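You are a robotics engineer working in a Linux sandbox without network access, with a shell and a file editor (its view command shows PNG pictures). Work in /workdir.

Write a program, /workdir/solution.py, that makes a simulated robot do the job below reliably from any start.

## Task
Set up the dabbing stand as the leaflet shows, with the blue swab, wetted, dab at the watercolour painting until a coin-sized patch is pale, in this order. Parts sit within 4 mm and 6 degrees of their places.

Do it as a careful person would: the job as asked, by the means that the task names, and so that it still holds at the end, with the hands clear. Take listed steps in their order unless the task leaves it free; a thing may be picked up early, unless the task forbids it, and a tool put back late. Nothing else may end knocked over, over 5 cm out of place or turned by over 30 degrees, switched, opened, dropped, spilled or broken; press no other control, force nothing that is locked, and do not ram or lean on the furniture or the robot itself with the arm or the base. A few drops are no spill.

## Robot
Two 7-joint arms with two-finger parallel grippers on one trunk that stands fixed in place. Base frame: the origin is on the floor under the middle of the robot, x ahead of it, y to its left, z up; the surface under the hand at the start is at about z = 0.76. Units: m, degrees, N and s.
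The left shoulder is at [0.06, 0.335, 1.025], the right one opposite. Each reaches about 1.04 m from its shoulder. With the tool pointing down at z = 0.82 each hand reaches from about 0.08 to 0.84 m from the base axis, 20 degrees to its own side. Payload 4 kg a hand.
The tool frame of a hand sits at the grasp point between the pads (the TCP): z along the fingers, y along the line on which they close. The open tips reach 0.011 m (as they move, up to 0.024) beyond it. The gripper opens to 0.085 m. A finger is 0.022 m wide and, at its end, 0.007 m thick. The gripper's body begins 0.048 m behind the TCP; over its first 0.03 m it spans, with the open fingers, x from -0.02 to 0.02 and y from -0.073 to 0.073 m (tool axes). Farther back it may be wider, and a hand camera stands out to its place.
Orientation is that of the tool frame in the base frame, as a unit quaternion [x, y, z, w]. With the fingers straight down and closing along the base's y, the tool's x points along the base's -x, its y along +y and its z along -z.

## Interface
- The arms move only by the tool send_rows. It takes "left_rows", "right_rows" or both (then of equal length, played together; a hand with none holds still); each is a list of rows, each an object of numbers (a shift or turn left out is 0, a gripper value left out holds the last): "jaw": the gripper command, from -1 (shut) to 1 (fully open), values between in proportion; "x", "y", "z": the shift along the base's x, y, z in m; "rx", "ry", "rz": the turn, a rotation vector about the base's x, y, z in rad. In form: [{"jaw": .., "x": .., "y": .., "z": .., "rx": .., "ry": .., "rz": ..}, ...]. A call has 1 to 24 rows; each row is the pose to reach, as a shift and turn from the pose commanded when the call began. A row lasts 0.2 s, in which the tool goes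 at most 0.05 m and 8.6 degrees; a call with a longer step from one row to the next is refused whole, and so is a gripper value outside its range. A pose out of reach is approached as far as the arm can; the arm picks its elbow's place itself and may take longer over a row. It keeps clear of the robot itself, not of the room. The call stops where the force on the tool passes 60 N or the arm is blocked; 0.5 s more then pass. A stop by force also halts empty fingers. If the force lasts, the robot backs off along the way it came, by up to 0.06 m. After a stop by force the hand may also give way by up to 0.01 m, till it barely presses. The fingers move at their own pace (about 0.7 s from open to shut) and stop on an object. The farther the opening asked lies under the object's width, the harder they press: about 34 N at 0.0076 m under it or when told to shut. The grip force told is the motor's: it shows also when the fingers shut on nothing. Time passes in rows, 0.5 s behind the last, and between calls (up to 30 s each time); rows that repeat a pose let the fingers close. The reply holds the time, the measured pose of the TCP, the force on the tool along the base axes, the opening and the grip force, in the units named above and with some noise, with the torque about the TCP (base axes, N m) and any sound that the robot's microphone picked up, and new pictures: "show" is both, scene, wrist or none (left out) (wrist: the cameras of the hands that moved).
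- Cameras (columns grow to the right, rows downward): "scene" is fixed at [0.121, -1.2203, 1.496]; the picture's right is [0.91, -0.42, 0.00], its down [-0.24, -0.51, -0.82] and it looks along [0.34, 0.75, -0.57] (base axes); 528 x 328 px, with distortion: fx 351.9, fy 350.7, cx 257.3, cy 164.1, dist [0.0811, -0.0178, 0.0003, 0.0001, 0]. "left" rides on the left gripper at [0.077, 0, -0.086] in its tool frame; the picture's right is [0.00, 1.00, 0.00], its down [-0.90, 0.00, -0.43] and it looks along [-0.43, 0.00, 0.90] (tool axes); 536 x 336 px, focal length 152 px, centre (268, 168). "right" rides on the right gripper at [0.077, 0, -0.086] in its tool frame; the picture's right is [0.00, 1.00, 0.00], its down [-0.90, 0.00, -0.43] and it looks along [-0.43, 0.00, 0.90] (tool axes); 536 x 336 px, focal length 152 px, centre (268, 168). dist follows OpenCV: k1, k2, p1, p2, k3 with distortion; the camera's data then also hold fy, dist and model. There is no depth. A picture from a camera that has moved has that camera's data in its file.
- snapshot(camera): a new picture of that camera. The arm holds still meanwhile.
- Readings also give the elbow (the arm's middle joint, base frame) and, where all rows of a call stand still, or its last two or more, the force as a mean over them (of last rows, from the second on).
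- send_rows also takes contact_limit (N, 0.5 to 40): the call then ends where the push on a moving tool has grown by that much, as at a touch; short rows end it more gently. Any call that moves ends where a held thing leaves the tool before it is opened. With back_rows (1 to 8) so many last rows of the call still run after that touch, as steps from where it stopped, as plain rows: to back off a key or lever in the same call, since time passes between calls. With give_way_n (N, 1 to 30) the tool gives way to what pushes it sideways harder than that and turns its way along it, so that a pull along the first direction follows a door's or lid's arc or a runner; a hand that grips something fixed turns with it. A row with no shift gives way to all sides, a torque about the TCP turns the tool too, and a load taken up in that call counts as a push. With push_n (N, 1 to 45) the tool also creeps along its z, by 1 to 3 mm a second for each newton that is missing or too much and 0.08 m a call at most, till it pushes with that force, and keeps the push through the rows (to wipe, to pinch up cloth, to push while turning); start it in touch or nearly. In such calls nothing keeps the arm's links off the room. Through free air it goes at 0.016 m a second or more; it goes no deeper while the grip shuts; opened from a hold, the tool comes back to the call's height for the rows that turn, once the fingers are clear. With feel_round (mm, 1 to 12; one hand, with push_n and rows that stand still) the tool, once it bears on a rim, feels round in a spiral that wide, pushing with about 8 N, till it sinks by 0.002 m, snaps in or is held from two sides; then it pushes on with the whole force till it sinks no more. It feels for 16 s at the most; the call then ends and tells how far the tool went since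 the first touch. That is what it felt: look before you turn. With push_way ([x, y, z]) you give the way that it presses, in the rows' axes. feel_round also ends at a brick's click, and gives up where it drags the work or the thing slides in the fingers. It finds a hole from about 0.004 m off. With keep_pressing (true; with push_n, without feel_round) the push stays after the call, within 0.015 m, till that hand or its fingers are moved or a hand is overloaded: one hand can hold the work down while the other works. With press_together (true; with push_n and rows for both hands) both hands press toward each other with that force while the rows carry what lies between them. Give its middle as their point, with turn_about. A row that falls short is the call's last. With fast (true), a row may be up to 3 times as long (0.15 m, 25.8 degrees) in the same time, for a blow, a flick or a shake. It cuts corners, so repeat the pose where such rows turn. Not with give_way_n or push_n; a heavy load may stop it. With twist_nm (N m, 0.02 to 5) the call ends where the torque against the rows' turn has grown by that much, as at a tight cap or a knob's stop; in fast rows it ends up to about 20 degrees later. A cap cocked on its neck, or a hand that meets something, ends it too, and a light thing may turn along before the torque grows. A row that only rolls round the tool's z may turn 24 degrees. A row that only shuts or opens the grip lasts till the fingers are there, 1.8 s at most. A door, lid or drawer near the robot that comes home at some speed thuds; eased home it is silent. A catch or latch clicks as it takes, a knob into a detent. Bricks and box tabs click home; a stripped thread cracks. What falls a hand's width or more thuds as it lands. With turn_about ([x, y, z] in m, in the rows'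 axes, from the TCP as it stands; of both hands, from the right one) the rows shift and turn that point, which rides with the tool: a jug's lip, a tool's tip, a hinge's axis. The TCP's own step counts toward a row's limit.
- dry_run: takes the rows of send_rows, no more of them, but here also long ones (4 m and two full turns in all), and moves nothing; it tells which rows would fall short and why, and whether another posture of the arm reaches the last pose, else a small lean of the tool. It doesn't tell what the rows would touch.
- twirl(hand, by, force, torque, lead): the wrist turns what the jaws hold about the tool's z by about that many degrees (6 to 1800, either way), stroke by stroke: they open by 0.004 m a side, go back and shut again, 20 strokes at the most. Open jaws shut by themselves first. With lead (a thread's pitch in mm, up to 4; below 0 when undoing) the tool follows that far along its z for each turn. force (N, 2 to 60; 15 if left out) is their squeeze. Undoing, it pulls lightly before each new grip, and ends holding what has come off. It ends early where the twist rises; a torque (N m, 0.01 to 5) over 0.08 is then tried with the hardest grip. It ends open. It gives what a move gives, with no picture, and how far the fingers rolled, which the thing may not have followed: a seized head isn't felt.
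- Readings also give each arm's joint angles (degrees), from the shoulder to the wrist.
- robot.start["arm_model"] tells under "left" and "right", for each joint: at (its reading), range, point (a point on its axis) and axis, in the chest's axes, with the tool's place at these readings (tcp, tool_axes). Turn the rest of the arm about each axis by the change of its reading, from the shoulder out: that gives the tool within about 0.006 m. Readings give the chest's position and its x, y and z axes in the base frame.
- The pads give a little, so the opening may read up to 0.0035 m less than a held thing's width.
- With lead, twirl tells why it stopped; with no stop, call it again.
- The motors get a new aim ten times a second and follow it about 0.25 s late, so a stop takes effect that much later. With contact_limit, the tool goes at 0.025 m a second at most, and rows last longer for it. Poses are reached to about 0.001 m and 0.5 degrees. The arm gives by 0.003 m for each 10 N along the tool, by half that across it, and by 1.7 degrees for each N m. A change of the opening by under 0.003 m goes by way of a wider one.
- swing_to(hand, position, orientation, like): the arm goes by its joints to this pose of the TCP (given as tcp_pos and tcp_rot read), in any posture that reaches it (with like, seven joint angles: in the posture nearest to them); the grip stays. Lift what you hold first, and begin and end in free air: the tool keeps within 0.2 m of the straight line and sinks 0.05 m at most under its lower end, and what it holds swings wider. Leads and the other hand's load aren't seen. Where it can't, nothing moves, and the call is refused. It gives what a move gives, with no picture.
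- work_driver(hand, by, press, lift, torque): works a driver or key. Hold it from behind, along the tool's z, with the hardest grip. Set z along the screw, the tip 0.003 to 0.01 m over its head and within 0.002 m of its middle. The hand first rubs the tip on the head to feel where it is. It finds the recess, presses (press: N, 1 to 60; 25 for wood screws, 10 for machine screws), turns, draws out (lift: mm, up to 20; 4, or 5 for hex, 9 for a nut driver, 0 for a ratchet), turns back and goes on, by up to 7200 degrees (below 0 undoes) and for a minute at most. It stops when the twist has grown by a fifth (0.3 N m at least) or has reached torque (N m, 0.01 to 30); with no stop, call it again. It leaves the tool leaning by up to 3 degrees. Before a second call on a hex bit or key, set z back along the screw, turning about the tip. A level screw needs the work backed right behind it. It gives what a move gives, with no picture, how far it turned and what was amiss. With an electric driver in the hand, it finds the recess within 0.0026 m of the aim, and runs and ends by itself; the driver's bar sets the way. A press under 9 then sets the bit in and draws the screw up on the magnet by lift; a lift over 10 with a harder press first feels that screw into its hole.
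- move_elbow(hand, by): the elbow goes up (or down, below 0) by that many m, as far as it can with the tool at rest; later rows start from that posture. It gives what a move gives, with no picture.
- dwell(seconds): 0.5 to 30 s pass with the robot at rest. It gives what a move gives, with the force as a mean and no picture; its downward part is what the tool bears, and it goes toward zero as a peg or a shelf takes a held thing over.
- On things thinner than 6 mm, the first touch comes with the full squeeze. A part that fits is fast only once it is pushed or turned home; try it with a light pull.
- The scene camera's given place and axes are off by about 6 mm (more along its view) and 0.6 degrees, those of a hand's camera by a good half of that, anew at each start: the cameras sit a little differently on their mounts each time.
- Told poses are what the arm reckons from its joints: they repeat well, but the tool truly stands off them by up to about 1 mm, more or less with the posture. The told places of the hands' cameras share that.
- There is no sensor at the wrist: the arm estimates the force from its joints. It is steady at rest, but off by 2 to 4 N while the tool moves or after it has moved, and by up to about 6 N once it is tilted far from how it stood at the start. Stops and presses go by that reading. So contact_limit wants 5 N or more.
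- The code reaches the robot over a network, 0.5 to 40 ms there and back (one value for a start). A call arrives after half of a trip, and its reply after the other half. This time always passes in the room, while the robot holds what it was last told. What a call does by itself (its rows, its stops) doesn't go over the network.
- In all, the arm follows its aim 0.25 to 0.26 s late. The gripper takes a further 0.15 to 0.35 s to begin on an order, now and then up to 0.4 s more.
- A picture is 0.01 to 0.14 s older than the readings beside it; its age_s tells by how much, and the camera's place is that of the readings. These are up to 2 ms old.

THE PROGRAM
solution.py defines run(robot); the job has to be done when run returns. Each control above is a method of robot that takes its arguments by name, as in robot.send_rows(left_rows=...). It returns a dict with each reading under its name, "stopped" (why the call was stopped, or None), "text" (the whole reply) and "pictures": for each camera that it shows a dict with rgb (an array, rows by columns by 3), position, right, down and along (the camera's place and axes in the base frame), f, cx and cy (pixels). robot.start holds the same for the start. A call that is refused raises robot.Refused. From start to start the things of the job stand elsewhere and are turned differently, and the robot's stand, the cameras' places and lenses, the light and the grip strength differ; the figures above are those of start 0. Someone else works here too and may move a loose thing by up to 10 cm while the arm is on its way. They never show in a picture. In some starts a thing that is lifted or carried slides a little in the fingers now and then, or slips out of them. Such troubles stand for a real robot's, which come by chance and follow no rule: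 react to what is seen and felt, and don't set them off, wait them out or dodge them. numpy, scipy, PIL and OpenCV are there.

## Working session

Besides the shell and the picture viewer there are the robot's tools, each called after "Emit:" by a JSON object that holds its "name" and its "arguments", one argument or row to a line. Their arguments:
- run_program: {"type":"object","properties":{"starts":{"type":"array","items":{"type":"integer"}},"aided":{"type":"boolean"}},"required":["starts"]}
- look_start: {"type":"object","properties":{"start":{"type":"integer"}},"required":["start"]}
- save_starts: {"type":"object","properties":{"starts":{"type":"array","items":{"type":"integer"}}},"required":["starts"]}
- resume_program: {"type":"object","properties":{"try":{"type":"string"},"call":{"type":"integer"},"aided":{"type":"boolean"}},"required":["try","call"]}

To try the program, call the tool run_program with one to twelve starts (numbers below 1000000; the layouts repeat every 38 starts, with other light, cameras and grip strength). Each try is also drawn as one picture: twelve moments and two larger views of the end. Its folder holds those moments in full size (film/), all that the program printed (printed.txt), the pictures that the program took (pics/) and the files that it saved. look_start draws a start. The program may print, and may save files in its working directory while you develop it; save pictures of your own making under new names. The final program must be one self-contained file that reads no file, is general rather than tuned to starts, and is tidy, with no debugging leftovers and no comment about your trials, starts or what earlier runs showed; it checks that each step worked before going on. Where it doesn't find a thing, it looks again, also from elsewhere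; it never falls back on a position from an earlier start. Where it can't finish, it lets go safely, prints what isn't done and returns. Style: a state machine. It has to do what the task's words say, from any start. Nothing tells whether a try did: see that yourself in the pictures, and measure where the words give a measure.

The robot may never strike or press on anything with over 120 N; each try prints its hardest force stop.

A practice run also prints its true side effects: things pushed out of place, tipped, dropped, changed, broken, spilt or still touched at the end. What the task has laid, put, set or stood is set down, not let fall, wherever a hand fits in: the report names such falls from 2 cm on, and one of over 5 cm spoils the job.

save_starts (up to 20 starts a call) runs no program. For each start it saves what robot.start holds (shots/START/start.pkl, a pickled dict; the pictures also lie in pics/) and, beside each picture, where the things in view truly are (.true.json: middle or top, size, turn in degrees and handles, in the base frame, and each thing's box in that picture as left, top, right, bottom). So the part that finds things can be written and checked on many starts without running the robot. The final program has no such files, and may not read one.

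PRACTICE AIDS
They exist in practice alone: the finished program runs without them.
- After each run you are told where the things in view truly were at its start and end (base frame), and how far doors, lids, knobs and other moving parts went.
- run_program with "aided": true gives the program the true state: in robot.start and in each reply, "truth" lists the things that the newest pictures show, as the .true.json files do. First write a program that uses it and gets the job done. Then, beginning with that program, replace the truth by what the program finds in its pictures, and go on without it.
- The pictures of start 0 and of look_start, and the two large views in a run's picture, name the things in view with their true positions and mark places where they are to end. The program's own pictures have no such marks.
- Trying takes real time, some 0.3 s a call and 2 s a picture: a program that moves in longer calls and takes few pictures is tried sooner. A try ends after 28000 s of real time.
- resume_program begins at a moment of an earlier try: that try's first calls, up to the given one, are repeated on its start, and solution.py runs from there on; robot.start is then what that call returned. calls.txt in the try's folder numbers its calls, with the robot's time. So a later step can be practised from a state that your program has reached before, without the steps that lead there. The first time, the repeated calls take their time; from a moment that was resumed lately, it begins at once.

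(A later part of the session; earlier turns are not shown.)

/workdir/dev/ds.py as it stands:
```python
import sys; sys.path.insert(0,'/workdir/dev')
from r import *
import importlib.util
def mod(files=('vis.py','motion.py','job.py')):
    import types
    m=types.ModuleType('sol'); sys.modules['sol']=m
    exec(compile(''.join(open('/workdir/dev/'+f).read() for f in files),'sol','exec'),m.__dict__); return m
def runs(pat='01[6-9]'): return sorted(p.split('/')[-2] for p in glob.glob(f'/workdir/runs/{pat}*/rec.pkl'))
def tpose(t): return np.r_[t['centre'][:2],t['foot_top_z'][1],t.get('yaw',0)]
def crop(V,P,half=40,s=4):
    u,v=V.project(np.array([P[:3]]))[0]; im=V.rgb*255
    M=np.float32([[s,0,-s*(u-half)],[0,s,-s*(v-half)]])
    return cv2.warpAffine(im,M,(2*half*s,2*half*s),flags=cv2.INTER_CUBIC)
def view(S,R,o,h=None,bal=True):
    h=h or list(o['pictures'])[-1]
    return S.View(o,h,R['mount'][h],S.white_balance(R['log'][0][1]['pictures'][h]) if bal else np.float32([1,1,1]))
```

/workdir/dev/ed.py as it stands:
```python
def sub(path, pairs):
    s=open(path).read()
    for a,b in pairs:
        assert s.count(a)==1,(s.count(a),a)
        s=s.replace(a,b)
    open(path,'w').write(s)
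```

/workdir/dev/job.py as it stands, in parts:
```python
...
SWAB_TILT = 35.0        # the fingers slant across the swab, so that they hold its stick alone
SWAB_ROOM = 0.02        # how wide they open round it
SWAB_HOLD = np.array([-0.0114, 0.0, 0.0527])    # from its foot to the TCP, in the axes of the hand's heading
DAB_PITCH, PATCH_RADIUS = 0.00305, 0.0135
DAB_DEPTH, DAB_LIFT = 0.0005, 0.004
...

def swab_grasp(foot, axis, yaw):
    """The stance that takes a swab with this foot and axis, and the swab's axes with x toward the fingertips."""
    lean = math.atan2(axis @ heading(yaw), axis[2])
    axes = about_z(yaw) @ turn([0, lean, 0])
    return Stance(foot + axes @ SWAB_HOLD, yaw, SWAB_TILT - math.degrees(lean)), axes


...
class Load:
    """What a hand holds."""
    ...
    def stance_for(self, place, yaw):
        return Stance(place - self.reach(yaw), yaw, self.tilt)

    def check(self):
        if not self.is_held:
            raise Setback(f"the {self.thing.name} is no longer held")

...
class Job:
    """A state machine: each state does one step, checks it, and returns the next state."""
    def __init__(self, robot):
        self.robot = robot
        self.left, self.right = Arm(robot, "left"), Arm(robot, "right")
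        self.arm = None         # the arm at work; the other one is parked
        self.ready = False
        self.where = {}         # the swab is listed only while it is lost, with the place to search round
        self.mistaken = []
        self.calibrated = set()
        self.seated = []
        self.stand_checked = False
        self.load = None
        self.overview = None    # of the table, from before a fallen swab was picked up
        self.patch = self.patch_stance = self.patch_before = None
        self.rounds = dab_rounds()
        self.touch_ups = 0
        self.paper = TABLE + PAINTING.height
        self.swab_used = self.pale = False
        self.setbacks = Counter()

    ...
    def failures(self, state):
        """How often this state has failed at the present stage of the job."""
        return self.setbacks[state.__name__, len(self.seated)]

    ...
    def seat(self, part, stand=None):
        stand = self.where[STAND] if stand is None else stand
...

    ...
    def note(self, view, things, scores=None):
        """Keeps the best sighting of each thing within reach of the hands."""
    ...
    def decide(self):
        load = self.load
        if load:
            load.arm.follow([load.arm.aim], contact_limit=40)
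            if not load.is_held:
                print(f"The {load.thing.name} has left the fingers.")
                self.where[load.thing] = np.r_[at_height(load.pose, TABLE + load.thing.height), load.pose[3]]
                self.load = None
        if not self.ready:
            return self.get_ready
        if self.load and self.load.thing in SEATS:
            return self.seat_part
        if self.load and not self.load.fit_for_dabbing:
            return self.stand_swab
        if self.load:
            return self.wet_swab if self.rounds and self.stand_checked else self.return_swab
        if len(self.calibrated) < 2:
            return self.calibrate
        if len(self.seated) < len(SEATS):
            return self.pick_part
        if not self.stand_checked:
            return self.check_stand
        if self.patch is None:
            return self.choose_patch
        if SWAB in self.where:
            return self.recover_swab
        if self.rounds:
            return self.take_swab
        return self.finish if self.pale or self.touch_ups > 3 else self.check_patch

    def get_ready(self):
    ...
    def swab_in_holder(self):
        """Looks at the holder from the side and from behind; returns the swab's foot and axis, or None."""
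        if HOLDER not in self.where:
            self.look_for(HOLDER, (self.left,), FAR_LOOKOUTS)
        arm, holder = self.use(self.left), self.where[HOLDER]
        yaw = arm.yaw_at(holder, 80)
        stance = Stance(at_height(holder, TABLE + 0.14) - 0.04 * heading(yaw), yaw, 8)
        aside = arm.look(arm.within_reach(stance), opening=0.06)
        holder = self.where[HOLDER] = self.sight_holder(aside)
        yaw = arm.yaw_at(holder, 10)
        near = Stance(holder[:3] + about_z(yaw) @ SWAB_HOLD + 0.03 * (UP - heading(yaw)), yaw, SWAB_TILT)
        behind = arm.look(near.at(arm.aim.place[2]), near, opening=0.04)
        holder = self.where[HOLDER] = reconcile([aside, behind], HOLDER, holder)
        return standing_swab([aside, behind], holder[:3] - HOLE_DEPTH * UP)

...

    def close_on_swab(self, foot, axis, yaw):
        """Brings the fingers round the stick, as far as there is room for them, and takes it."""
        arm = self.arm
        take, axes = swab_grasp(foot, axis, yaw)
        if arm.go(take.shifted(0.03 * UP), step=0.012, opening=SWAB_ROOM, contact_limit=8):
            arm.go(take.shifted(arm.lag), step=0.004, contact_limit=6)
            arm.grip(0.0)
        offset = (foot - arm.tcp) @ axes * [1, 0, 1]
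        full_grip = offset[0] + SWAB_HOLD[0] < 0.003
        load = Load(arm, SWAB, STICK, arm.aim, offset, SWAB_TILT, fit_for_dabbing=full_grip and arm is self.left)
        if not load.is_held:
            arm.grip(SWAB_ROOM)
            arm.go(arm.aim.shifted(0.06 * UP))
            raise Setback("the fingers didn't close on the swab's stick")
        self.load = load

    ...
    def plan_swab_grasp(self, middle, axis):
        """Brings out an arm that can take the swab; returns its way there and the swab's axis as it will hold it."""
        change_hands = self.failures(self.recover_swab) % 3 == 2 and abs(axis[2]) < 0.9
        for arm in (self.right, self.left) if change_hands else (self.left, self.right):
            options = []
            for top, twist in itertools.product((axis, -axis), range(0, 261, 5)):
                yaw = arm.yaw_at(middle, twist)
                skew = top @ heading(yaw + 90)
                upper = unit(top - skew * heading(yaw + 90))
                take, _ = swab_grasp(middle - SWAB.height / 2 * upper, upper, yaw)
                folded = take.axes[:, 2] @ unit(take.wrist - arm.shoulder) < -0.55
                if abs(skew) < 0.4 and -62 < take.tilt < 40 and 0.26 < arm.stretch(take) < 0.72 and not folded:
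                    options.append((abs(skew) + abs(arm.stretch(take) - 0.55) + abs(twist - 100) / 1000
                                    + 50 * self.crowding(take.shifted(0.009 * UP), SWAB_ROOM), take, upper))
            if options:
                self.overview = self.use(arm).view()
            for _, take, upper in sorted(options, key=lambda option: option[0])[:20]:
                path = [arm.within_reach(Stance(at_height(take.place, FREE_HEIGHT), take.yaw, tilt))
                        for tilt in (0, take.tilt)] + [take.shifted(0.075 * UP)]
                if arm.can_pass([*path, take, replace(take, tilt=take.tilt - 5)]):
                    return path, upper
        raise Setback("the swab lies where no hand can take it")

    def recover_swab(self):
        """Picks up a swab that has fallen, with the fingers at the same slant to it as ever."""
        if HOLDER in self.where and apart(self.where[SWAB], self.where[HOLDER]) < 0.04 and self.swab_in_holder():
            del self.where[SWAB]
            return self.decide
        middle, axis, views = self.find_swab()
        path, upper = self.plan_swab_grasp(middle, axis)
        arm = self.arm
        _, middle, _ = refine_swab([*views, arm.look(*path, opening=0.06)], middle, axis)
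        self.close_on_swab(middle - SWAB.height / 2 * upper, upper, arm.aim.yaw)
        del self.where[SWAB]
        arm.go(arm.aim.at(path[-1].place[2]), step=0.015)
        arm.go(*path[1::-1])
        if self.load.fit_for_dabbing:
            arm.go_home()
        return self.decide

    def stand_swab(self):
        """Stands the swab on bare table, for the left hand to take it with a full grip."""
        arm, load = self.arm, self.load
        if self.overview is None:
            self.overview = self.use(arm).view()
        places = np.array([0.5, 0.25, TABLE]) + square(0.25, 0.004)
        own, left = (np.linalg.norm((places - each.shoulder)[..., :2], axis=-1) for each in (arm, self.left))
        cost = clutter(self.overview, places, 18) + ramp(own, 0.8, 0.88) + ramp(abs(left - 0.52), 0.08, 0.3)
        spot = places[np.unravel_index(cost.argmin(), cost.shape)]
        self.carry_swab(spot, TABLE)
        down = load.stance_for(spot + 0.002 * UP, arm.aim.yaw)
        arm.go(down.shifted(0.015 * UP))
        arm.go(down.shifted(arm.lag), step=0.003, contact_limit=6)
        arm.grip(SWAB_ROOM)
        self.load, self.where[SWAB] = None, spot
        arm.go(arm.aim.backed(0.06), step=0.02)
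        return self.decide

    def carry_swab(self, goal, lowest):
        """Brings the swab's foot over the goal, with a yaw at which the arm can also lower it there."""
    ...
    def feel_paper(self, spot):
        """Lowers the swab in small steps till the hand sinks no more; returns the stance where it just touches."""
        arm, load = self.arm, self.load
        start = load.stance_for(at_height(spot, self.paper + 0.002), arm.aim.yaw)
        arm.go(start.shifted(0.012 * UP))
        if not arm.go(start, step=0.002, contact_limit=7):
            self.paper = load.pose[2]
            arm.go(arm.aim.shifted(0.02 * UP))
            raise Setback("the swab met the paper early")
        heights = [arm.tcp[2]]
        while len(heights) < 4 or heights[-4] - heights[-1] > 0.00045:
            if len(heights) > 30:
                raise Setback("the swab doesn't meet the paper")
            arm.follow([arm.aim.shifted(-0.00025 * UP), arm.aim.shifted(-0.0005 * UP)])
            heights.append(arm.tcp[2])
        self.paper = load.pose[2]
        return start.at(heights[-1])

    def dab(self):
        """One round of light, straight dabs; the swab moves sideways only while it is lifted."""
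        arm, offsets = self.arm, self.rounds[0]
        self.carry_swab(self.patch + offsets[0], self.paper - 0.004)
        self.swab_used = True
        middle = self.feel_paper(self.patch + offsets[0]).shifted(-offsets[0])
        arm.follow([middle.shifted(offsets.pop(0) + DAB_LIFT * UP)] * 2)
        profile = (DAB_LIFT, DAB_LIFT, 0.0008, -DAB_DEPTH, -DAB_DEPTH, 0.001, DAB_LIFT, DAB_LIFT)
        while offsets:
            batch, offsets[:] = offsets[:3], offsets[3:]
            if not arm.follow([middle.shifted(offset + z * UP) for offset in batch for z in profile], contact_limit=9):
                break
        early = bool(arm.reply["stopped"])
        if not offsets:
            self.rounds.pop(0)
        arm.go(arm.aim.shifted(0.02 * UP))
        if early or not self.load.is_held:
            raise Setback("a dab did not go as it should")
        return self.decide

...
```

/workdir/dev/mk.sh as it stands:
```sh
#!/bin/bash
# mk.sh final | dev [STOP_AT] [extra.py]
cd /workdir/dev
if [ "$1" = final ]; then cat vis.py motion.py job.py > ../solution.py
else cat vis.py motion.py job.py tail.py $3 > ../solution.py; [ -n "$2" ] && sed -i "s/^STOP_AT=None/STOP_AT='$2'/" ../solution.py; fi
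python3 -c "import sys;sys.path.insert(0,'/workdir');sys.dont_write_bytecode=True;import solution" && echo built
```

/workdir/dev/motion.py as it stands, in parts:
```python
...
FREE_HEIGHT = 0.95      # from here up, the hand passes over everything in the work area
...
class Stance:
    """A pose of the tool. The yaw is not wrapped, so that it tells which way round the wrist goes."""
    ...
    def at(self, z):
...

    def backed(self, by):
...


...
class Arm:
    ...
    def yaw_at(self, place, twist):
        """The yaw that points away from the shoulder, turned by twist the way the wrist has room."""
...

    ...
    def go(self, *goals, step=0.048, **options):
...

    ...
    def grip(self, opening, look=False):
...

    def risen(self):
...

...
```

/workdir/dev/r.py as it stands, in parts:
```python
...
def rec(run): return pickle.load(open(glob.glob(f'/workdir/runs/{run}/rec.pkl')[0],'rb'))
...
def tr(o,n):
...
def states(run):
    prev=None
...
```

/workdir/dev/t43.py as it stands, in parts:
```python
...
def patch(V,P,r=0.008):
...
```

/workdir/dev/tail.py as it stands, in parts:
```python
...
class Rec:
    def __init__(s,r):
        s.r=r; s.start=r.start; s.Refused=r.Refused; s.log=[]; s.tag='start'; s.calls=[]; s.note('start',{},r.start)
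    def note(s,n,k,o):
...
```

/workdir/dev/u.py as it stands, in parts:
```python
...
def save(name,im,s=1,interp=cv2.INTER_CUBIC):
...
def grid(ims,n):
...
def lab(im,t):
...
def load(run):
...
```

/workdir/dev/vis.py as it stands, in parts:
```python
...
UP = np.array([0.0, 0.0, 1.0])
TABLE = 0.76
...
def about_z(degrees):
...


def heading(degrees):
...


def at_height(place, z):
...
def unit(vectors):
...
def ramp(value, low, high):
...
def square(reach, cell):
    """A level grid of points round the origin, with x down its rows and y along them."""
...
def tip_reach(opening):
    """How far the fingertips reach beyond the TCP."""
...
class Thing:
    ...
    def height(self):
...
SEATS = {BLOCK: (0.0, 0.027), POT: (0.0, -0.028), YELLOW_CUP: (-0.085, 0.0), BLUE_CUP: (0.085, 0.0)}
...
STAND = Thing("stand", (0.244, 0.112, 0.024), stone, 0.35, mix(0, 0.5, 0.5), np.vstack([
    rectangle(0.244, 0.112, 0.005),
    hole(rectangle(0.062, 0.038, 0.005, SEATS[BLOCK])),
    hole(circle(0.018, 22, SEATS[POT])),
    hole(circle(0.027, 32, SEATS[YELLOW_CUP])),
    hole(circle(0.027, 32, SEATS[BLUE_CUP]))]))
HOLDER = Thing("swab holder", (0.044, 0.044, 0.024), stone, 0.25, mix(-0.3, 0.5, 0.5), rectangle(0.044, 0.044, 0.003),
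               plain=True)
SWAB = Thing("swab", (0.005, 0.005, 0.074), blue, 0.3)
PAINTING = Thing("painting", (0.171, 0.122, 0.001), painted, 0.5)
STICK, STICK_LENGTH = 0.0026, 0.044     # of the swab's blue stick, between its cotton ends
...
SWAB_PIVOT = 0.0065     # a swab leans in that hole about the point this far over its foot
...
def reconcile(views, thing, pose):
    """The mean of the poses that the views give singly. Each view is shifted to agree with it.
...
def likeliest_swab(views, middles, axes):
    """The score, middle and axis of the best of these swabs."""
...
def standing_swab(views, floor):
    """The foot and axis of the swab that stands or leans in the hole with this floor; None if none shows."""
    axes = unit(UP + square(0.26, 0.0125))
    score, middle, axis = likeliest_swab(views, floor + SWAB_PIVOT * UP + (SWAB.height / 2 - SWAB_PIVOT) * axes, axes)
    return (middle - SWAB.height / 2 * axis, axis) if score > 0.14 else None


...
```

View /workdir/v/a.png

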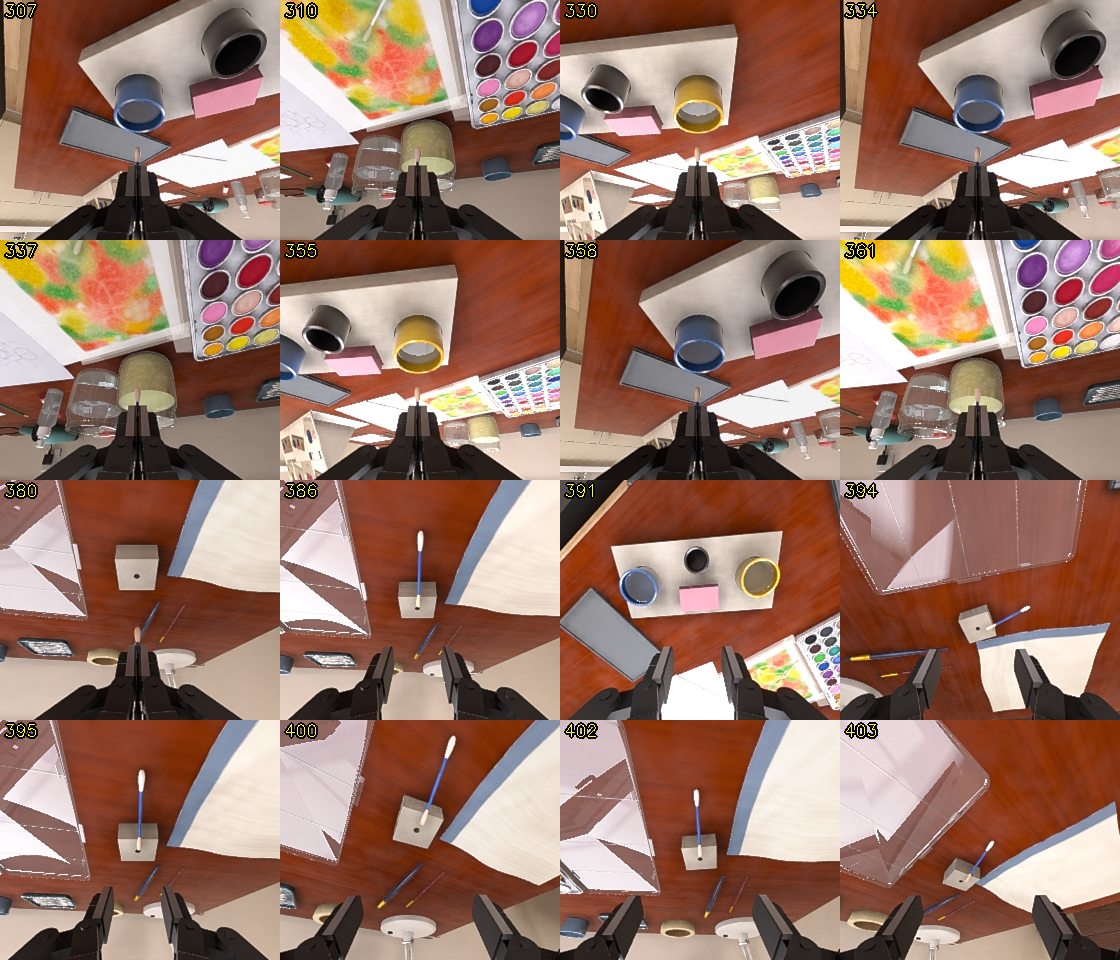

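```bash
cd /workdir/runs/029_start7610; sed -n '330,342p' calls.txt | tr '\n' ';'; cd /workdir/dev; python3 - <<'E'
from u import *
import glob, json
def ld(r,n): 
    f=glob.glob(f'/workdir/runs/{r}/pics/{n:03d}_*.png')[0]; return cv2.cvtColor(cv2.imread(f),cv2.COLOR_BGR2RGB), json.load(open(f[:-3]+'json'))
ims=[]
for n in (159,161,172,173,179,180,188,380):
    im,j=ld('029_start7610',n); print(n,j['position'],j['along'])
    ims.append(lab(cv2.resize(im[50:200,208:328],None,fx=2.5,fy=2.5,interpolation=cv2.INTER_CUBIC),n))
save('a',grid(ims,4))
E
ls /workdir/runs/029_start7610/pics/ | grep png | sed -n '48,60p' | tr '\n' ' '
```

```text
330 641.3 s send_rows;331 641.3 s dry_run;332 645.0 s send_rows;333 646.5 s send_rows;334 648.1 s send_rows;335 650.7 s send_rows;336 651.9 s send_rows;337 653.8 s send_rows;338 655.1 s send_rows;339 656.5 s send_rows;340 658.8 s send_rows;341 660.5 s swing_to;342 663.4 s send_rows;159 [0.672, 0.2223, 0.9747] [0.0832, 0.5482, -0.8322]
161 [0.545, 0.3208, 0.894] [0.8527, 0.1774, -0.4913]
172 [0.6769, 0.2251, 0.9756] [0.0821, 0.544, -0.8351]
173 [0.5454, 0.3212, 0.8939] [0.851, 0.1759, -0.4948]
179 [0.6774, 0.2256, 0.975] [0.0826, 0.5442, -0.8349]
180 [0.5454, 0.3213, 0.894] [0.8522, 0.1747, -0.4933]
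188 [0.2449, -0.0804, 0.9252] [0.5237, -0.6944, -0.4934]
380 [0.5735, 0.3274, 0.9214] [0.8536, 0.1762, -0.4903]
142_left.png 147_right.png 148_right.png 149_right.png 156_left.png 159_left.png 161_left.png 172_left.png 173_left.png 179_left.png 180_left.png 188_left.png 191_left.png 
```

View /workdir/v/a.png

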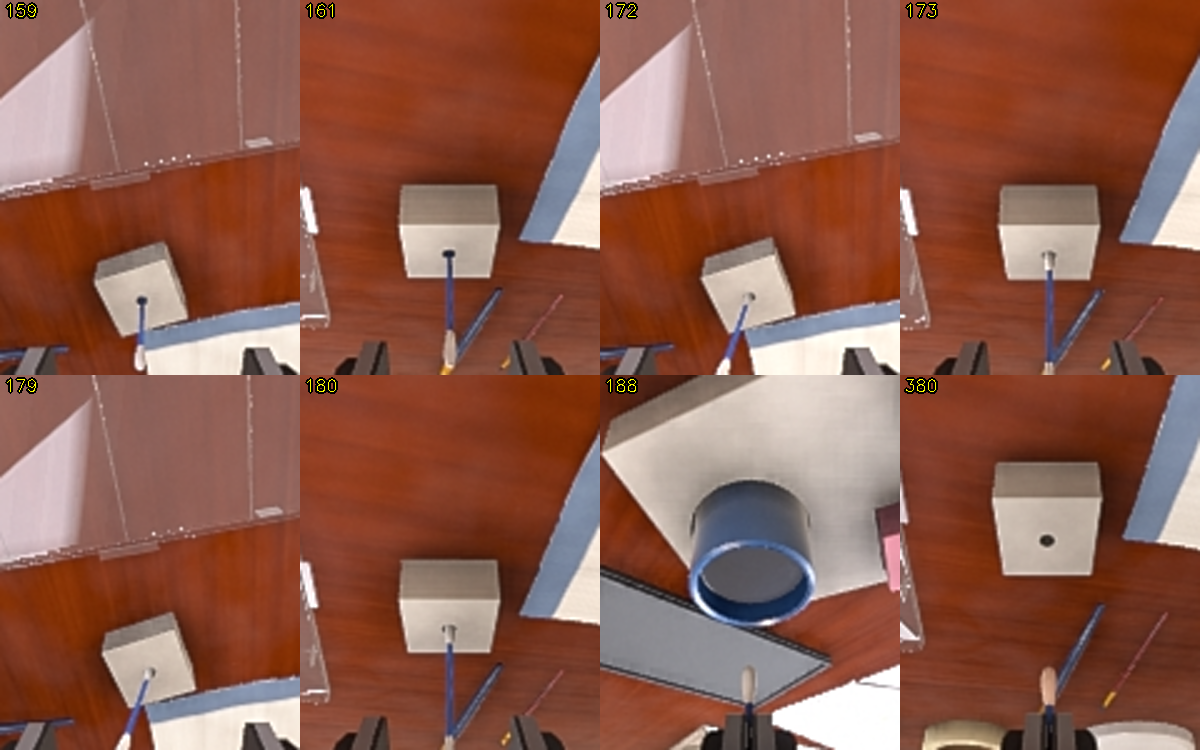

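```bash
cd /workdir/dev; cat > t65.py <<'E'
from ds import *
S=mod()
lifts=np.arange(0,0.0141,0.002)
def scores(A,B,fl):
    axes = S.unit(S.UP + S.square(0.4, 0.0125)); out=[]
    for l in lifts:
        out.append(S.likeliest_swab([A,B], fl + (l+S.SWAB_PIVOT) * S.UP + (S.SWAB.height / 2 - S.SWAB_PIVOT) * axes, axes))
    return out
N=[]
for run in runs('02[0-8]'):
    R=rec(run)
    if 'fits' not in R: continue
    pics={c:o for t,o,c in R['log']}
    for c,fn,name,nv,pose,m,v in R['fits']:
        if fn=='swab_in_holder' and nv==2 and c in pics and c-1 in pics and tr(pics[c],'holder'):
            sw=tr(pics[c],'swab')
            A,B=view(S,R,pics[c-1]),view(S,R,pics[c])
            try: p=S.reconcile([A,B],S.HOLDER,pose)
            except S.Setback as e: print(run,c,e,m); continue
            o=scores(A,B,p[:3]-S.HOLE_DEPTH*S.UP); s=np.array([x[0] for x in o]); k=s.argmax()
            normal=sw and sw['tilt']<3 and sw['centre'][2]<0.804 and sw['centre'][2]>0.801
            if normal: N.append((k,s[k]-s[0],s[0]))
            else: print(run,c,sw and (sw['tilt'],sw['centre']),s.round(2),o[k][1],'%.0f'%np.degrees(np.arccos(o[k][2][2])))
N=np.array(N); print(len(N),np.bincount(N[:,0].astype(int)),N[:,1].max(),N[:,2].min())
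E
timeout 560 python3 t65.py
```

```text
020_start6 64 (6, [0.722, 0.241, 0.803]) [0.68 0.59 0.42 0.27 0.2  0.16 0.13 0.13] [0.7215 0.2397 0.8029] 5
023_start3 128 (13, [0.719, 0.335, 0.803]) [0.7  0.61 0.44 0.28 0.21 0.18 0.18 0.21] [0.7193 0.3348 0.8024] 12
023_start3 134 (13, [0.719, 0.335, 0.803]) [0.68 0.63 0.49 0.33 0.25 0.21 0.19 0.21] [0.7194 0.335  0.8023] 13
024_start1026 141 (7, [0.784, 0.29, 0.803]) [0.62 0.51 0.37 0.23 0.19 0.17 0.15 0.18] [0.7845 0.2901 0.8028] 7
024_start1026 147 (7, [0.784, 0.29, 0.803]) [0.6  0.53 0.4  0.27 0.23 0.19 0.18 0.22] [0.7848 0.2901 0.8028] 7
028_start5033 130 (12, [0.745, 0.405, 0.81]) [0.33 0.44 0.56 0.7  0.73 0.55 0.41 0.27] [0.7439 0.4055 0.8104] 12
028_start5033 136 (12, [0.745, 0.405, 0.81]) [0.3  0.44 0.56 0.7  0.72 0.55 0.4  0.27] [0.7443 0.4061 0.8103] 13
81 [81] 0.0 0.363271027803421
```

```bash
cd /workdir/dev; cp vis.py vis_029.py; cp job.py job_029.py; cat > e11.py <<'E'
from ed import sub
sub('vis.py',[('''    """The foot and axis of the swab that stands or leans in the hole with this floor; None if none shows."""
    axes = unit(UP + square(0.26, 0.0125))
    score, middle, axis = likeliest_swab(views, floor + SWAB_PIVOT * UP + (SWAB.height / 2 - SWAB_PIVOT) * axes, axes)
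''','''    """The foot and axis of the swab that stands, leans or is wedged in the hole with this floor; else None."""
    axes = unit(UP + square(0.35, 0.0125))
    pivots = floor + (SWAB_PIVOT + np.arange(0, 0.015, 0.002))[:, None, None, None] * UP
    score, middle, axis = likeliest_swab(views, pivots + (SWAB.height / 2 - SWAB_PIVOT) * axes, axes)
''')])
sub('job.py',[
('''SWAB_ROOM = 0.02        # how wide they open round it
SWAB_HOLD = np.array([-0.0114, 0.0, 0.0527])    # from its foot to the TCP, in the axes of the hand's heading
''','''CROSSWISE = 90.0        # their slant to a swab that can't be reached in that way
SWAB_ROOM = 0.02        # how wide they open round it
SWAB_HOLD = 0.0364      # from its foot to where they cross it
SWAB_BITE = 0.004       # how far their tips reach past it
'''),
('''def swab_grasp(foot, axis, yaw):''','''def swab_grasp(foot, axis, yaw, slant=SWAB_TILT):'''),
('''    return Stance(foot + axes @ SWAB_HOLD, yaw, SWAB_TILT - math.degrees(lean)), axes
''','''    crossing = Stance(foot + SWAB_HOLD * axes[:, 2], yaw, slant - math.degrees(lean))
    return crossing.backed(tip_reach(0) - SWAB_BITE), axes
'''),
('''    def check(self):
        if not self.is_held:''','''    def bears_on(self, height):
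        """Learns how far down the swab's foot is, from its touching something of this height."""
        self.offset[2] += height - self.pose[2]

    def check(self):
        if not self.is_held:'''),
('''        self.paper = TABLE + PAINTING.height
''',''),
('''            return self.stand_swab
''','''            return self.set_swab_down
'''),
('''        if SWAB in self.where:
            return self.recover_swab
        if self.rounds:
            return self.take_swab
        return self.finish if self.pale or self.touch_ups > 3 else self.check_patch
''','''        if not self.rounds and not self.pale and self.touch_ups <= 3:
            return self.check_patch
        if SWAB in self.where:
            return self.recover_swab
        return self.take_swab if self.rounds else self.finish
'''),
('''        near = Stance(holder[:3] + about_z(yaw) @ SWAB_HOLD + 0.03 * (UP - heading(yaw)), yaw, SWAB_TILT)
''','''        near = swab_grasp(holder[:3] + 0.03 * (UP - heading(yaw)), UP, yaw)[0]
'''),
('''    def close_on_swab(self, foot, axis, yaw):''','''    def close_on_swab(self, foot, axis, yaw, slant=SWAB_TILT):'''),
('''        take, axes = swab_grasp(foot, axis, yaw)
''','''        take, axes = swab_grasp(foot, axis, yaw, slant)
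'''),
('''        full_grip = offset[0] + SWAB_HOLD[0] < 0.003
        load = Load(arm, SWAB, STICK, arm.aim, offset, SWAB_TILT, fit''','''        full_grip = slant == SWAB_TILT and (take.place - arm.tcp) @ axes[:, 0] < 0.003
        load = Load(arm, SWAB, STICK, arm.aim, offset, slant, fit'''),
('''        """Brings out an arm that can take the swab; returns its way there and the swab's axis as it will hold it."""
        change_hands = self.failures(self.recover_swab) % 3 == 2 and abs(axis[2]) < 0.9
        for arm in (self.right, self.left) if change_hands else (self.left, self.right):
''','''        """Brings out an arm that can take the swab; returns its way there, the held swab's axis, and the slant."""
        change_hands = self.failures(self.recover_swab) % 3 == 2 and abs(axis[2]) < 0.9
        arms = (self.right, self.left) if change_hands else (self.left, self.right)
        for slant, arm in itertools.product((SWAB_TILT, CROSSWISE), arms):
'''),
('''upper, upper, yaw)
                folded''','''upper, upper, yaw, slant)
                folded'''),
('''                    return path, upper
''','''                    return path, upper, slant
'''),
('''        """Picks up a swab that has fallen, with the fingers at the same slant to it as ever."""''','''        """Picks up a swab that has fallen, if it can with the fingers at the same slant to it as ever."""'''),
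('''        path, upper = self.plan''','''        path, upper, slant = self.plan'''),
('''upper, upper, arm.aim.yaw)''','''upper, upper, arm.aim.yaw, slant)'''),
('''    def stand_swab(self):
        """Stands the swab on bare table, for the left hand to take it with a full grip."""
        arm, load = self.arm, self.load
''','''    def set_swab_down(self):
        """Stands the swab on bare table for the left hand to take it with a full grip, or lays it there."""
        arm, load = self.arm, self.load
        reach = 0.64 if load.tilt == CROSSWISE else 0.8
'''),
('''ramp(own, 0.8, 0.88) + ramp(abs(left - 0.52), 0.08, 0.3)''','''ramp(own - reach, 0, 0.08) + ramp(abs(left - 0.52), 0.08, 0.3)'''),
('''        self.carry_swab(spot, TABLE)
        down = load.stance_for(spot + 0.002 * UP, arm.aim.yaw)
''','''        if load.tilt == CROSSWISE:
            down = Stance(spot, arm.yaw_at(spot, 20)).backed(tip_reach(0))
            arm.go(arm.risen(), down.at(FREE_HEIGHT))
        else:
            self.carry_swab(spot, TABLE)
            down = load.stance_for(spot + 0.002 * UP, arm.aim.yaw)
'''),
('''load.stance_for(at_height(spot, self.paper + 0.002), arm.aim.yaw)''','''load.stance_for(spot + 0.002 * UP, arm.aim.yaw)'''),
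('''            self.paper = load.pose[2]
            arm.go''','''            load.bears_on(spot[2])
            arm.go'''),
('''        self.paper = load.pose[2]
        return''','''        load.bears_on(spot[2])
        return'''),
('''self.paper - 0.004''','''self.patch[2] - 0.004'''),
])
E
python3 e11.py; grep -n "self.paper\|stand_swab" job.py; cat > t66.py <<'E'
from ds import *
for run in runs('02[68]'):
    R=rec(run); C=R['calls']; out=[]; g=None
    for i,(n,tag,k,o,txt) in enumerate(C):
        if 'close_on_swab/grip' in tag: g=o['left_tcp_pos'][2]
        if 'feel_paper' in tag and i+1<len(C) and 'feel_paper' not in C[i+1][1] and g: out.append(round(1000*(o['left_tcp_pos'][2]-g+0.766-0.761),1))
    print(run[-5:],out,end=' ')
E
python3 t66.py; sed -n '1,12p' /workdir/runs/029_start7610/calls.txt | head -3
```

```text
t1062 [-0.9, -1.0, -0.9, -1.0, -0.9, -1.4, -1.5] t1063 [-0.6, -0.9, -0.5, -0.7, -0.8, -0.7, -0.8] t1066 [-0.8, -0.8, -1.0, -1.0, -1.2, -0.9, -1.0] t1067 [0.9, -0.9, -0.7, -0.5, -0.3, -0.5, -0.1] t1068 [-0.8, -0.9, -0.9, -0.8, -0.8, -0.7, -0.9] t1070 [-1.2, -1.1, -1.5, -1.2, -2.1, -2.2, -2.1] t1071 [4.7, 4.5, 4.7, 4.5, 4.7, 4.5, 4.4] t1074 [-0.9, -0.8, -1.3, -1.0, -0.9, -0.8, -1.4] t1075 [-0.9, -1.1, -0.8, -1.1, -0.9, -0.7, -0.6] t1076 [-0.6, -0.7, -0.8, -0.7, -0.6, -0.5, -0.4] t1077 [-1.0, -1.1, -0.9, -1.0, -0.7, -1.1, -0.9] t1079 [-0.9, -0.7, -0.6, -0.9, -1.0, -0.9, -0.8] t5006 [13.2, 13.4] t5015 [] t5018 [1.1, -0.8] t5027 [-1.3, -1.4] t5033 [-10.0, -9.8] 1 1.3 s send_rows
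2 2.9 s send_rows
3 3.6 s send_rows
```

```bash
cd /workdir/dev; python3 - <<'E'
from ed import sub
sub('tail.py',[('''        s.r=r; s.start=r.start; s.Refused=r.Refused;''','''        st=dict(r.start); st['pictures']=dict(st.get('pictures') or {})
        for h in('left','right'):
            if h not in st['pictures']: st['pictures'][h]=r.snapshot(camera=h)['pictures'][h]
        s.r=r; s.start=st; s.Refused=r.Refused;'''),("s.note('start',{},r.start)","s.note('start',{},st)")])
E
./mk.sh dev short; awk 'length>120' vis.py job.py motion.py
```

```text
built
```

Emit:
{"name": "resume_program", "arguments": {
  "try": "029_start7610",
  "call": 339,
  "aided": true
}}

```text
start 7610: the program ran to its end; ended at 1064 s after 210 calls; force stops 0; side effects: none; picture: runs/030_start7610/film.png
truly, at the start (base frame, m): stone dabbing stand middle [0.364, -0.107, 0.772], turned -121.0 degrees; pink blotting block middle [0.342, -0.332, 0.78], turned 92.0 degrees; yellow rinse cup middle [0.432, -0.319, 0.788], turned -33.0 degrees; blue water cup middle [0.41, 0.161, 0.788], turned -5.0 degrees; black swab pot middle [0.263, 0.079, 0.78], turned 88.0 degrees; blue swab middle [0.697, 0.352, 0.803], turned -79.0 degrees; watercolour painting middle [0.679, -0.172, 0.761], its own corners [[0.577, -0.024, 0.76], [0.577, -0.32, 0.76], [0.78, -0.32, 0.76], [0.78, -0.024, 0.76]], 100% lying open; folded paper towel middle [0.593, -0.288, 0.763], its own corners [[0.517, -0.341, 0.761], [0.588, -0.383, 0.761], [0.586, -0.382, 0.761], [0.516, -0.34, 0.761]], 35% lying open; yellow cup board middle [0.367, -0.315, 0.765], turned -87.0 degrees; blue cup board middle [0.444, 0.163, 0.765], turned -91.0 degrees; bottom strip of masking tape middle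 [0.577, -0.106, 0.76], its own corners [[0.565, -0.016, 0.76], [0.565, -0.196, 0.76], [0.589, -0.195, 0.761], [0.588, -0.016, 0.76]], 100% lying open; pencil sketch of a flower middle [0.655, -0.316, 0.76], its own corners [[0.528, -0.186, 0.76], [0.495, -0.398, 0.76], [0.78, -0.447, 0.76], [0.819, -0.229, 0.76]], 100% lying open; paint box lid middle [0.7, 0.211, 0.763], turned to 180.0 degrees (shut 0.0, open 180.0); round brush no. 6 middle [0.711, 0.12, 0.77], turned -1.0 degrees; watercolour paint box middle [0.703, 0.059, 0.767], turned -89.0 degrees; faceted jar of clean water middle [0.842, -0.187, 0.81], turned -78.0 degrees
truly, at the end (base frame, m): stone dabbing stand middle [0.364, -0.107, 0.772], turned -121.0 degrees; pink blotting block middle [0.387, -0.121, 0.786], turned 59.0 degrees; yellow rinse cup middle [0.409, -0.034, 0.794], turned 11.0 degrees; blue water cup middle [0.321, -0.18, 0.794], turned -20.0 degrees; black swab pot middle [0.34, -0.092, 0.792], turned 138.0 degrees; watercolour painting middle [0.679, -0.172, 0.761], its own corners [[0.577, -0.024, 0.76], [0.577, -0.32, 0.76], [0.78, -0.32, 0.76], [0.78, -0.024, 0.76]], 100% lying open; dabbing stand leaflet middle [0.567, -0.652, 0.893], turned -85.0 degrees; yellow cup board middle [0.367, -0.315, 0.765], turned -87.0 degrees; painting rag middle [0.597, 0.508, 0.761], its own corners [[0.479, 0.627, 0.761], [0.486, 0.389, 0.761], [0.707, 0.394, 0.761], [0.7, 0.631, 0.761]], 100% lying open
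truly, parts that move: paint box lid turns from 0 (shut) to 180 (open) degrees: 180 at the start, 180 to 180 on the way, 180 at the end
The pink block sits in its recess.
The black pot sits in its recess.
The yellow cup sits in its recess.
The blue cup sits in its recess.
take_swab: the swab isn't in its holder
set_swab_down: stopped in row 20 (left hand): the held thing left the tool; the commanded pose is now the measured one
The swab has left the fingers.
The job is done.
```

```bash
cd /workdir/dev; python3 - <<'E'
from r import *
states('030_start7610')
R=rec('030_start7610')
print([(c,round(m,2)) for c,fn,name,nv,pose,m,v in R['fits'] if fn=='calibrate'])
last=None
for t,o,c in R['log']:
    T=tr(o,'swab')
    if T and c>70:
        k=(T['centre'],T.get('tilt'),T.get('yaw'))
        if k!=last: print(c,t[-34:],k)
        last=k
E
python3 r.py 030_start7610 88 150 | grep -v "fit \|dry\|withdraw\|go_home\|find_swab" | cut -c1-140
```

```text
0  | 1 get_ready | 11 calibrate | 27 pick_part | 59 check_stand | 62 choose_patch | 66 look_for | 70 swab_in_holder | 71 take_swab | 79 recover_swab | 104 set_swab_down | 107 recover_swab | 126 set_swab_down | 135 recover_swab | 155 wet_swab | 158 dab | 176 wet_swab | 182 dab | 196 return_swab | 206 check_stand | 208 finish | 
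[(16, 0.68), (26, 0.58)]
71 _swab/swab_in_holder/look_for/look ([0.651, 0.344, 0.777], 112, -98.0)
108 ecover_swab/find_swab/look_at/look ([0.577, 0.331, 0.762], 90, 13.0)
127 code/set_swab_down/carry_swab/look ([0.485, 0.052, 0.882], 1, -165.0)
136 ecover_swab/find_swab/look_at/look ([0.486, 0.053, 0.797], 0, -165.0)
156 _run_code/wet_swab/carry_swab/look ([0.319, -0.18, 0.883], 0, 62.0)
159 _run_code/dab/carry_swab/look ([0.708, -0.082, 0.882], 0, 97.0)
177 _run_code/wet_swab/carry_swab/look ([0.407, -0.034, 0.881], 0, 83.0)
180 _run_code/wet_swab/carry_swab/look ([0.32, -0.18, 0.881], 0, 67.0)
183 _run_code/dab/carry_swab/look ([0.695, -0.069, 0.881], 0, 97.0)
197 n_code/return_swab/carry_swab/look ([0.697, 0.351, 0.881], 0, 131.0)
202 as_main/_run_code/return_swab/look ([0.698, 0.351, 0.803], 0, 131.0)
94 snapshot
96 849s recover_swab/look l [0.6002 0.3213 0.9764] y157 t0.2 w0.0601 F [ 1. -1. -0.]   
97 853s recover_swab/look l [0.6428 0.3429 0.8706] y-169 t20.0 w0.0601 F [-1.  1.  0.]   
98 856s recover_swab/close_on_swab/go l [0.6431 0.3433 0.8262] y-169 t20.0 w0.0200 F [ 1.  2. -0.] {'contact_limit': 8}  
99 858s recover_swab/close_on_swab/go l [0.6429 0.3428 0.7962] y-169 t20.0 w0.0200 F [-1. -0. -0.] {'contact_limit': 6}  
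100 860s recover_swab/close_on_swab/grip l [0.6428 0.3428 0.7962] y-169 t20.0 w0.0023 F [0. 0. 0.] {'contact_limit': 40}  
101 862s recover_swab/go l [0.6425 0.3435 0.8718] y-169 t20.0 w0.0023 F [-0. -0. -1.]   
102 864s recover_swab/go l [0.6429 0.3427 0.9503] y-169 t0.1 w0.0023 F [ 0. -1. -0.]   
103 865s decide l [0.6428 0.3431 0.9499] y-169 t0.1 w0.0023 F [ 0. -1.  0.] {'contact_limit': 40}  
104 869s set_swab_down/go l [0.5492 0.3296 0.9503] y78 t0.2 w0.0000 F [-1.  0. -0.]  20 (left hand): the held thing left the tool; the comma
105 870s decide l [0.55   0.3295 0.9498] y78 t0.2 w0.0000 F [-1.  0.  1.] {'contact_limit': 40}  
116 snapshot
118 900s recover_swab/look l [0.5731 0.3464 0.9504] y99 t41.7 w0.0601 F [0. 0. 2.]   
119 902s recover_swab/look l [0.573  0.3468 0.8493] y99 t55.0 w0.0601 F [ 0. -1.  3.]   
120 904s recover_swab/close_on_swab/go l [0.5726 0.346  0.8055] y99 t55.0 w0.0200 F [2. 0. 3.] {'contact_limit': 8}  
121 907s recover_swab/close_on_swab/go l [0.5736 0.3467 0.7826] y99 t55.0 w0.0200 F [0. 1. 4.] {'contact_limit': 6} 10 (left hand): the forc
122 908s recover_swab/close_on_swab/grip l [0.5732 0.3458 0.7828] y99 t55.0 w0.0029 F [ 0. -1.  3.] {'contact_limit': 40}  
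123 910s recover_swab/go l [0.5732 0.3456 0.8502] y100 t55.2 w0.0029 F [1. 1. 2.]   
124 914s recover_swab/go l [0.5728 0.3464 0.9498] y100 t0.3 w0.0029 F [ 1. -1. -1.]   
125 914s decide l [0.5724 0.3465 0.9501] y100 t0.2 w0.0029 F [ 1. -0. -1.] {'contact_limit': 40}  
127 919s set_swab_down/carry_swab/look l [0.4652 0.0577 0.8976] y-13 t34.9 w0.0029 F [0. 2. 1.]   
128 921s set_swab_down/go l [0.4649 0.0572 0.8294] y-13 t34.9 w0.0029 F [-0.  1. -0.]   
129 923s set_swab_down/go l [0.4662 0.0588 0.8147] y-13 t34.9 w0.0029 F [0. 1. 0.] {'contact_limit': 6}  
130 924s set_swab_down/grip l [0.4661 0.0588 0.8147] y-13 t34.9 w0.0200 F [1. 1. 0.] {'contact_limit': 40}  
131 926s set_swab_down/go l [0.4329 0.0671 0.864 ] y-13 t35.0 w0.0200 F [ 1.  2. -0.]   
144 snapshot
146 955s recover_swab/look l [0.4795 0.0437 0.8871] y57 t35.0 w0.0603 F [ 2.  1. -2.]   
147 958s recover_swab/close_on_swab/go l [0.4797 0.0444 0.8416] y56 t35.0 w0.0203 F [ 0.  1. -2.] {'contact_limit': 8}  
148 960s recover_swab/close_on_swab/go l [0.4795 0.0433 0.8124] y56 t35.0 w0.0203 F [ 0.  0. -3.] {'contact_limit': 6}  
149 962s recover_swab/close_on_swab/grip l [0.4795 0.0434 0.8124] y56 t35.0 w0.0029 F [ 0.  1. -3.] {'contact_limit': 40}  
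150 964s recover_swab/go l [0.4792 0.0434 0.887 ] y57 t35.0 w0.0029 F [ 1. -0. -2.]   
```

```bash
cd /workdir/dev; python3 - <<'E'
from ed import sub
sub('job.py',[('''SWAB_BITE = 0.004       # how far their tips reach past it
''','''SWAB_BITES = {SWAB_TILT: 0.004, CROSSWISE: 0.008}       # how far their tips reach past it
'''),('SWAB_BITE), axes','SWAB_BITES[slant]), axes')])
from r import *
R=rec('030_start7610')
st=[x for x in R['fits'] if x[2]=='stand'][-1][4]
open('x4.py','w').write(f'''
_init=Job.__init__
def _i(s,r):
    _init(s,r)
    s.left.mount=np.array({R['mount']['left'].tolist()}); s.right.mount=np.array({R['mount']['right'].tolist()})
    s.ready=True; s.calibrated={{s.left,s.right}}; s.arm=s.left; s.seated=list(SEATS); s.stand_checked=True
    s.where[STAND]=np.array({st.tolist()})
    for p in SEATS: s.where[p]=s.seat(p)
    s.patch=np.array({R['patch'].tolist()}); s.where[HOLDER]=np.array([0.697,0.352,0.784,-79.0]); s.where[SWAB]=s.where[HOLDER]
    s.rounds=[[],[]]
Job.__init__=_i
_run0=Job.run
def _run(s): s.rounds=[]; _run0(s)
Job.run=_run
''')
E
./mk.sh dev short x4.py
```

```text
built
```

Emit:
{"name": "resume_program", "arguments": {
  "try": "029_start7610",
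  "call": 339,
  "aided": true
}}

```text
start 7610: the program ran to its end; ended at 1097 s after 186 calls; force stops 0; side effects: none; picture: runs/031_start7610/film.png
truly, at the start (base frame, m): stone dabbing stand middle [0.364, -0.107, 0.772], turned -121.0 degrees; pink blotting block middle [0.342, -0.332, 0.78], turned 92.0 degrees; yellow rinse cup middle [0.432, -0.319, 0.788], turned -33.0 degrees; blue water cup middle [0.41, 0.161, 0.788], turned -5.0 degrees; black swab pot middle [0.263, 0.079, 0.78], turned 88.0 degrees; blue swab middle [0.697, 0.352, 0.803], turned -79.0 degrees; watercolour painting middle [0.679, -0.172, 0.761], its own corners [[0.577, -0.024, 0.76], [0.577, -0.32, 0.76], [0.78, -0.32, 0.76], [0.78, -0.024, 0.76]], 100% lying open; folded paper towel middle [0.593, -0.288, 0.763], its own corners [[0.517, -0.341, 0.761], [0.588, -0.383, 0.761], [0.586, -0.382, 0.761], [0.516, -0.34, 0.761]], 35% lying open; yellow cup board middle [0.367, -0.315, 0.765], turned -87.0 degrees; blue cup board middle [0.444, 0.163, 0.765], turned -91.0 degrees; bottom strip of masking tape middle [0.577, -0.106, 0.76], its own corners [[0.565, -0.016, 0.76], [0.565, -0.196, 0.76], [0.589, -0.195, 0.761], [0.588, -0.016, 0.76]], 100% lying open; pencil sketch of a flower middle [0.655, -0.316, 0.76], its own corners [[0.528, -0.186, 0.76], [0.495, -0.398, 0.76], [0.78, -0.447, 0.76], [0.819, -0.229, 0.76]], 100% lying open; paint box lid middle [0.7, 0.211, 0.763], turned to 180.0 degrees (shut 0.0, open 180.0); round brush no. 6 middle [0.711, 0.12, 0.77], turned -1.0 degrees; watercolour paint box middle [0.703, 0.059, 0.767], turned -89.0 degrees; faceted jar of clean water middle [0.842, -0.187, 0.81], turned -78.0 degrees
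truly, at the end (base frame, m): stone dabbing stand middle [0.364, -0.107, 0.772], turned -121.0 degrees; pink blotting block middle [0.388, -0.121, 0.786], turned 59.0 degrees; yellow rinse cup middle [0.409, -0.034, 0.794], turned 11.0 degrees; blue water cup middle [0.321, -0.18, 0.794], turned -20.0 degrees; black swab pot middle [0.339, -0.093, 0.792], turned -154.0 degrees; blue swab middle [0.698, 0.352, 0.803], turned 11.0 degrees; watercolour painting middle [0.679, -0.172, 0.761], its own corners [[0.577, -0.024, 0.76], [0.577, -0.32, 0.76], [0.78, -0.32, 0.76], [0.78, -0.024, 0.76]], 100% lying open; dabbing stand leaflet middle [0.567, -0.652, 0.893], turned -85.0 degrees; yellow cup board middle [0.367, -0.315, 0.765], turned -87.0 degrees; painting rag middle [0.597, 0.508, 0.761], its own corners [[0.479, 0.627, 0.761], [0.486, 0.389, 0.761], [0.707, 0.394, 0.761], [0.7, 0.631, 0.761]], 100% lying open
truly, parts that move: paint box lid turns from 0 (shut) to 180 (open) degrees: 180 at the start, 180 to 180 on the way, 180 at the end
check_stand: out of place: pink block, black pot
seat_part: the pink block doesn't go into its recess
seat_part: the right hand fell short
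seat_part: the pink block doesn't go into its recess
seat_part: the pink block doesn't go into its recess
seat_part: the right hand fell short
seat_part: the pink block doesn't go into its recess
seat_part: the pink block doesn't go into its recess
seat_part: the pink block doesn't go into its recess
seat_part: the pink block doesn't go into its recess
seat_part: the right hand fell short
Not done: the pink block isn't in the stand; the black pot isn't in the stand.
```

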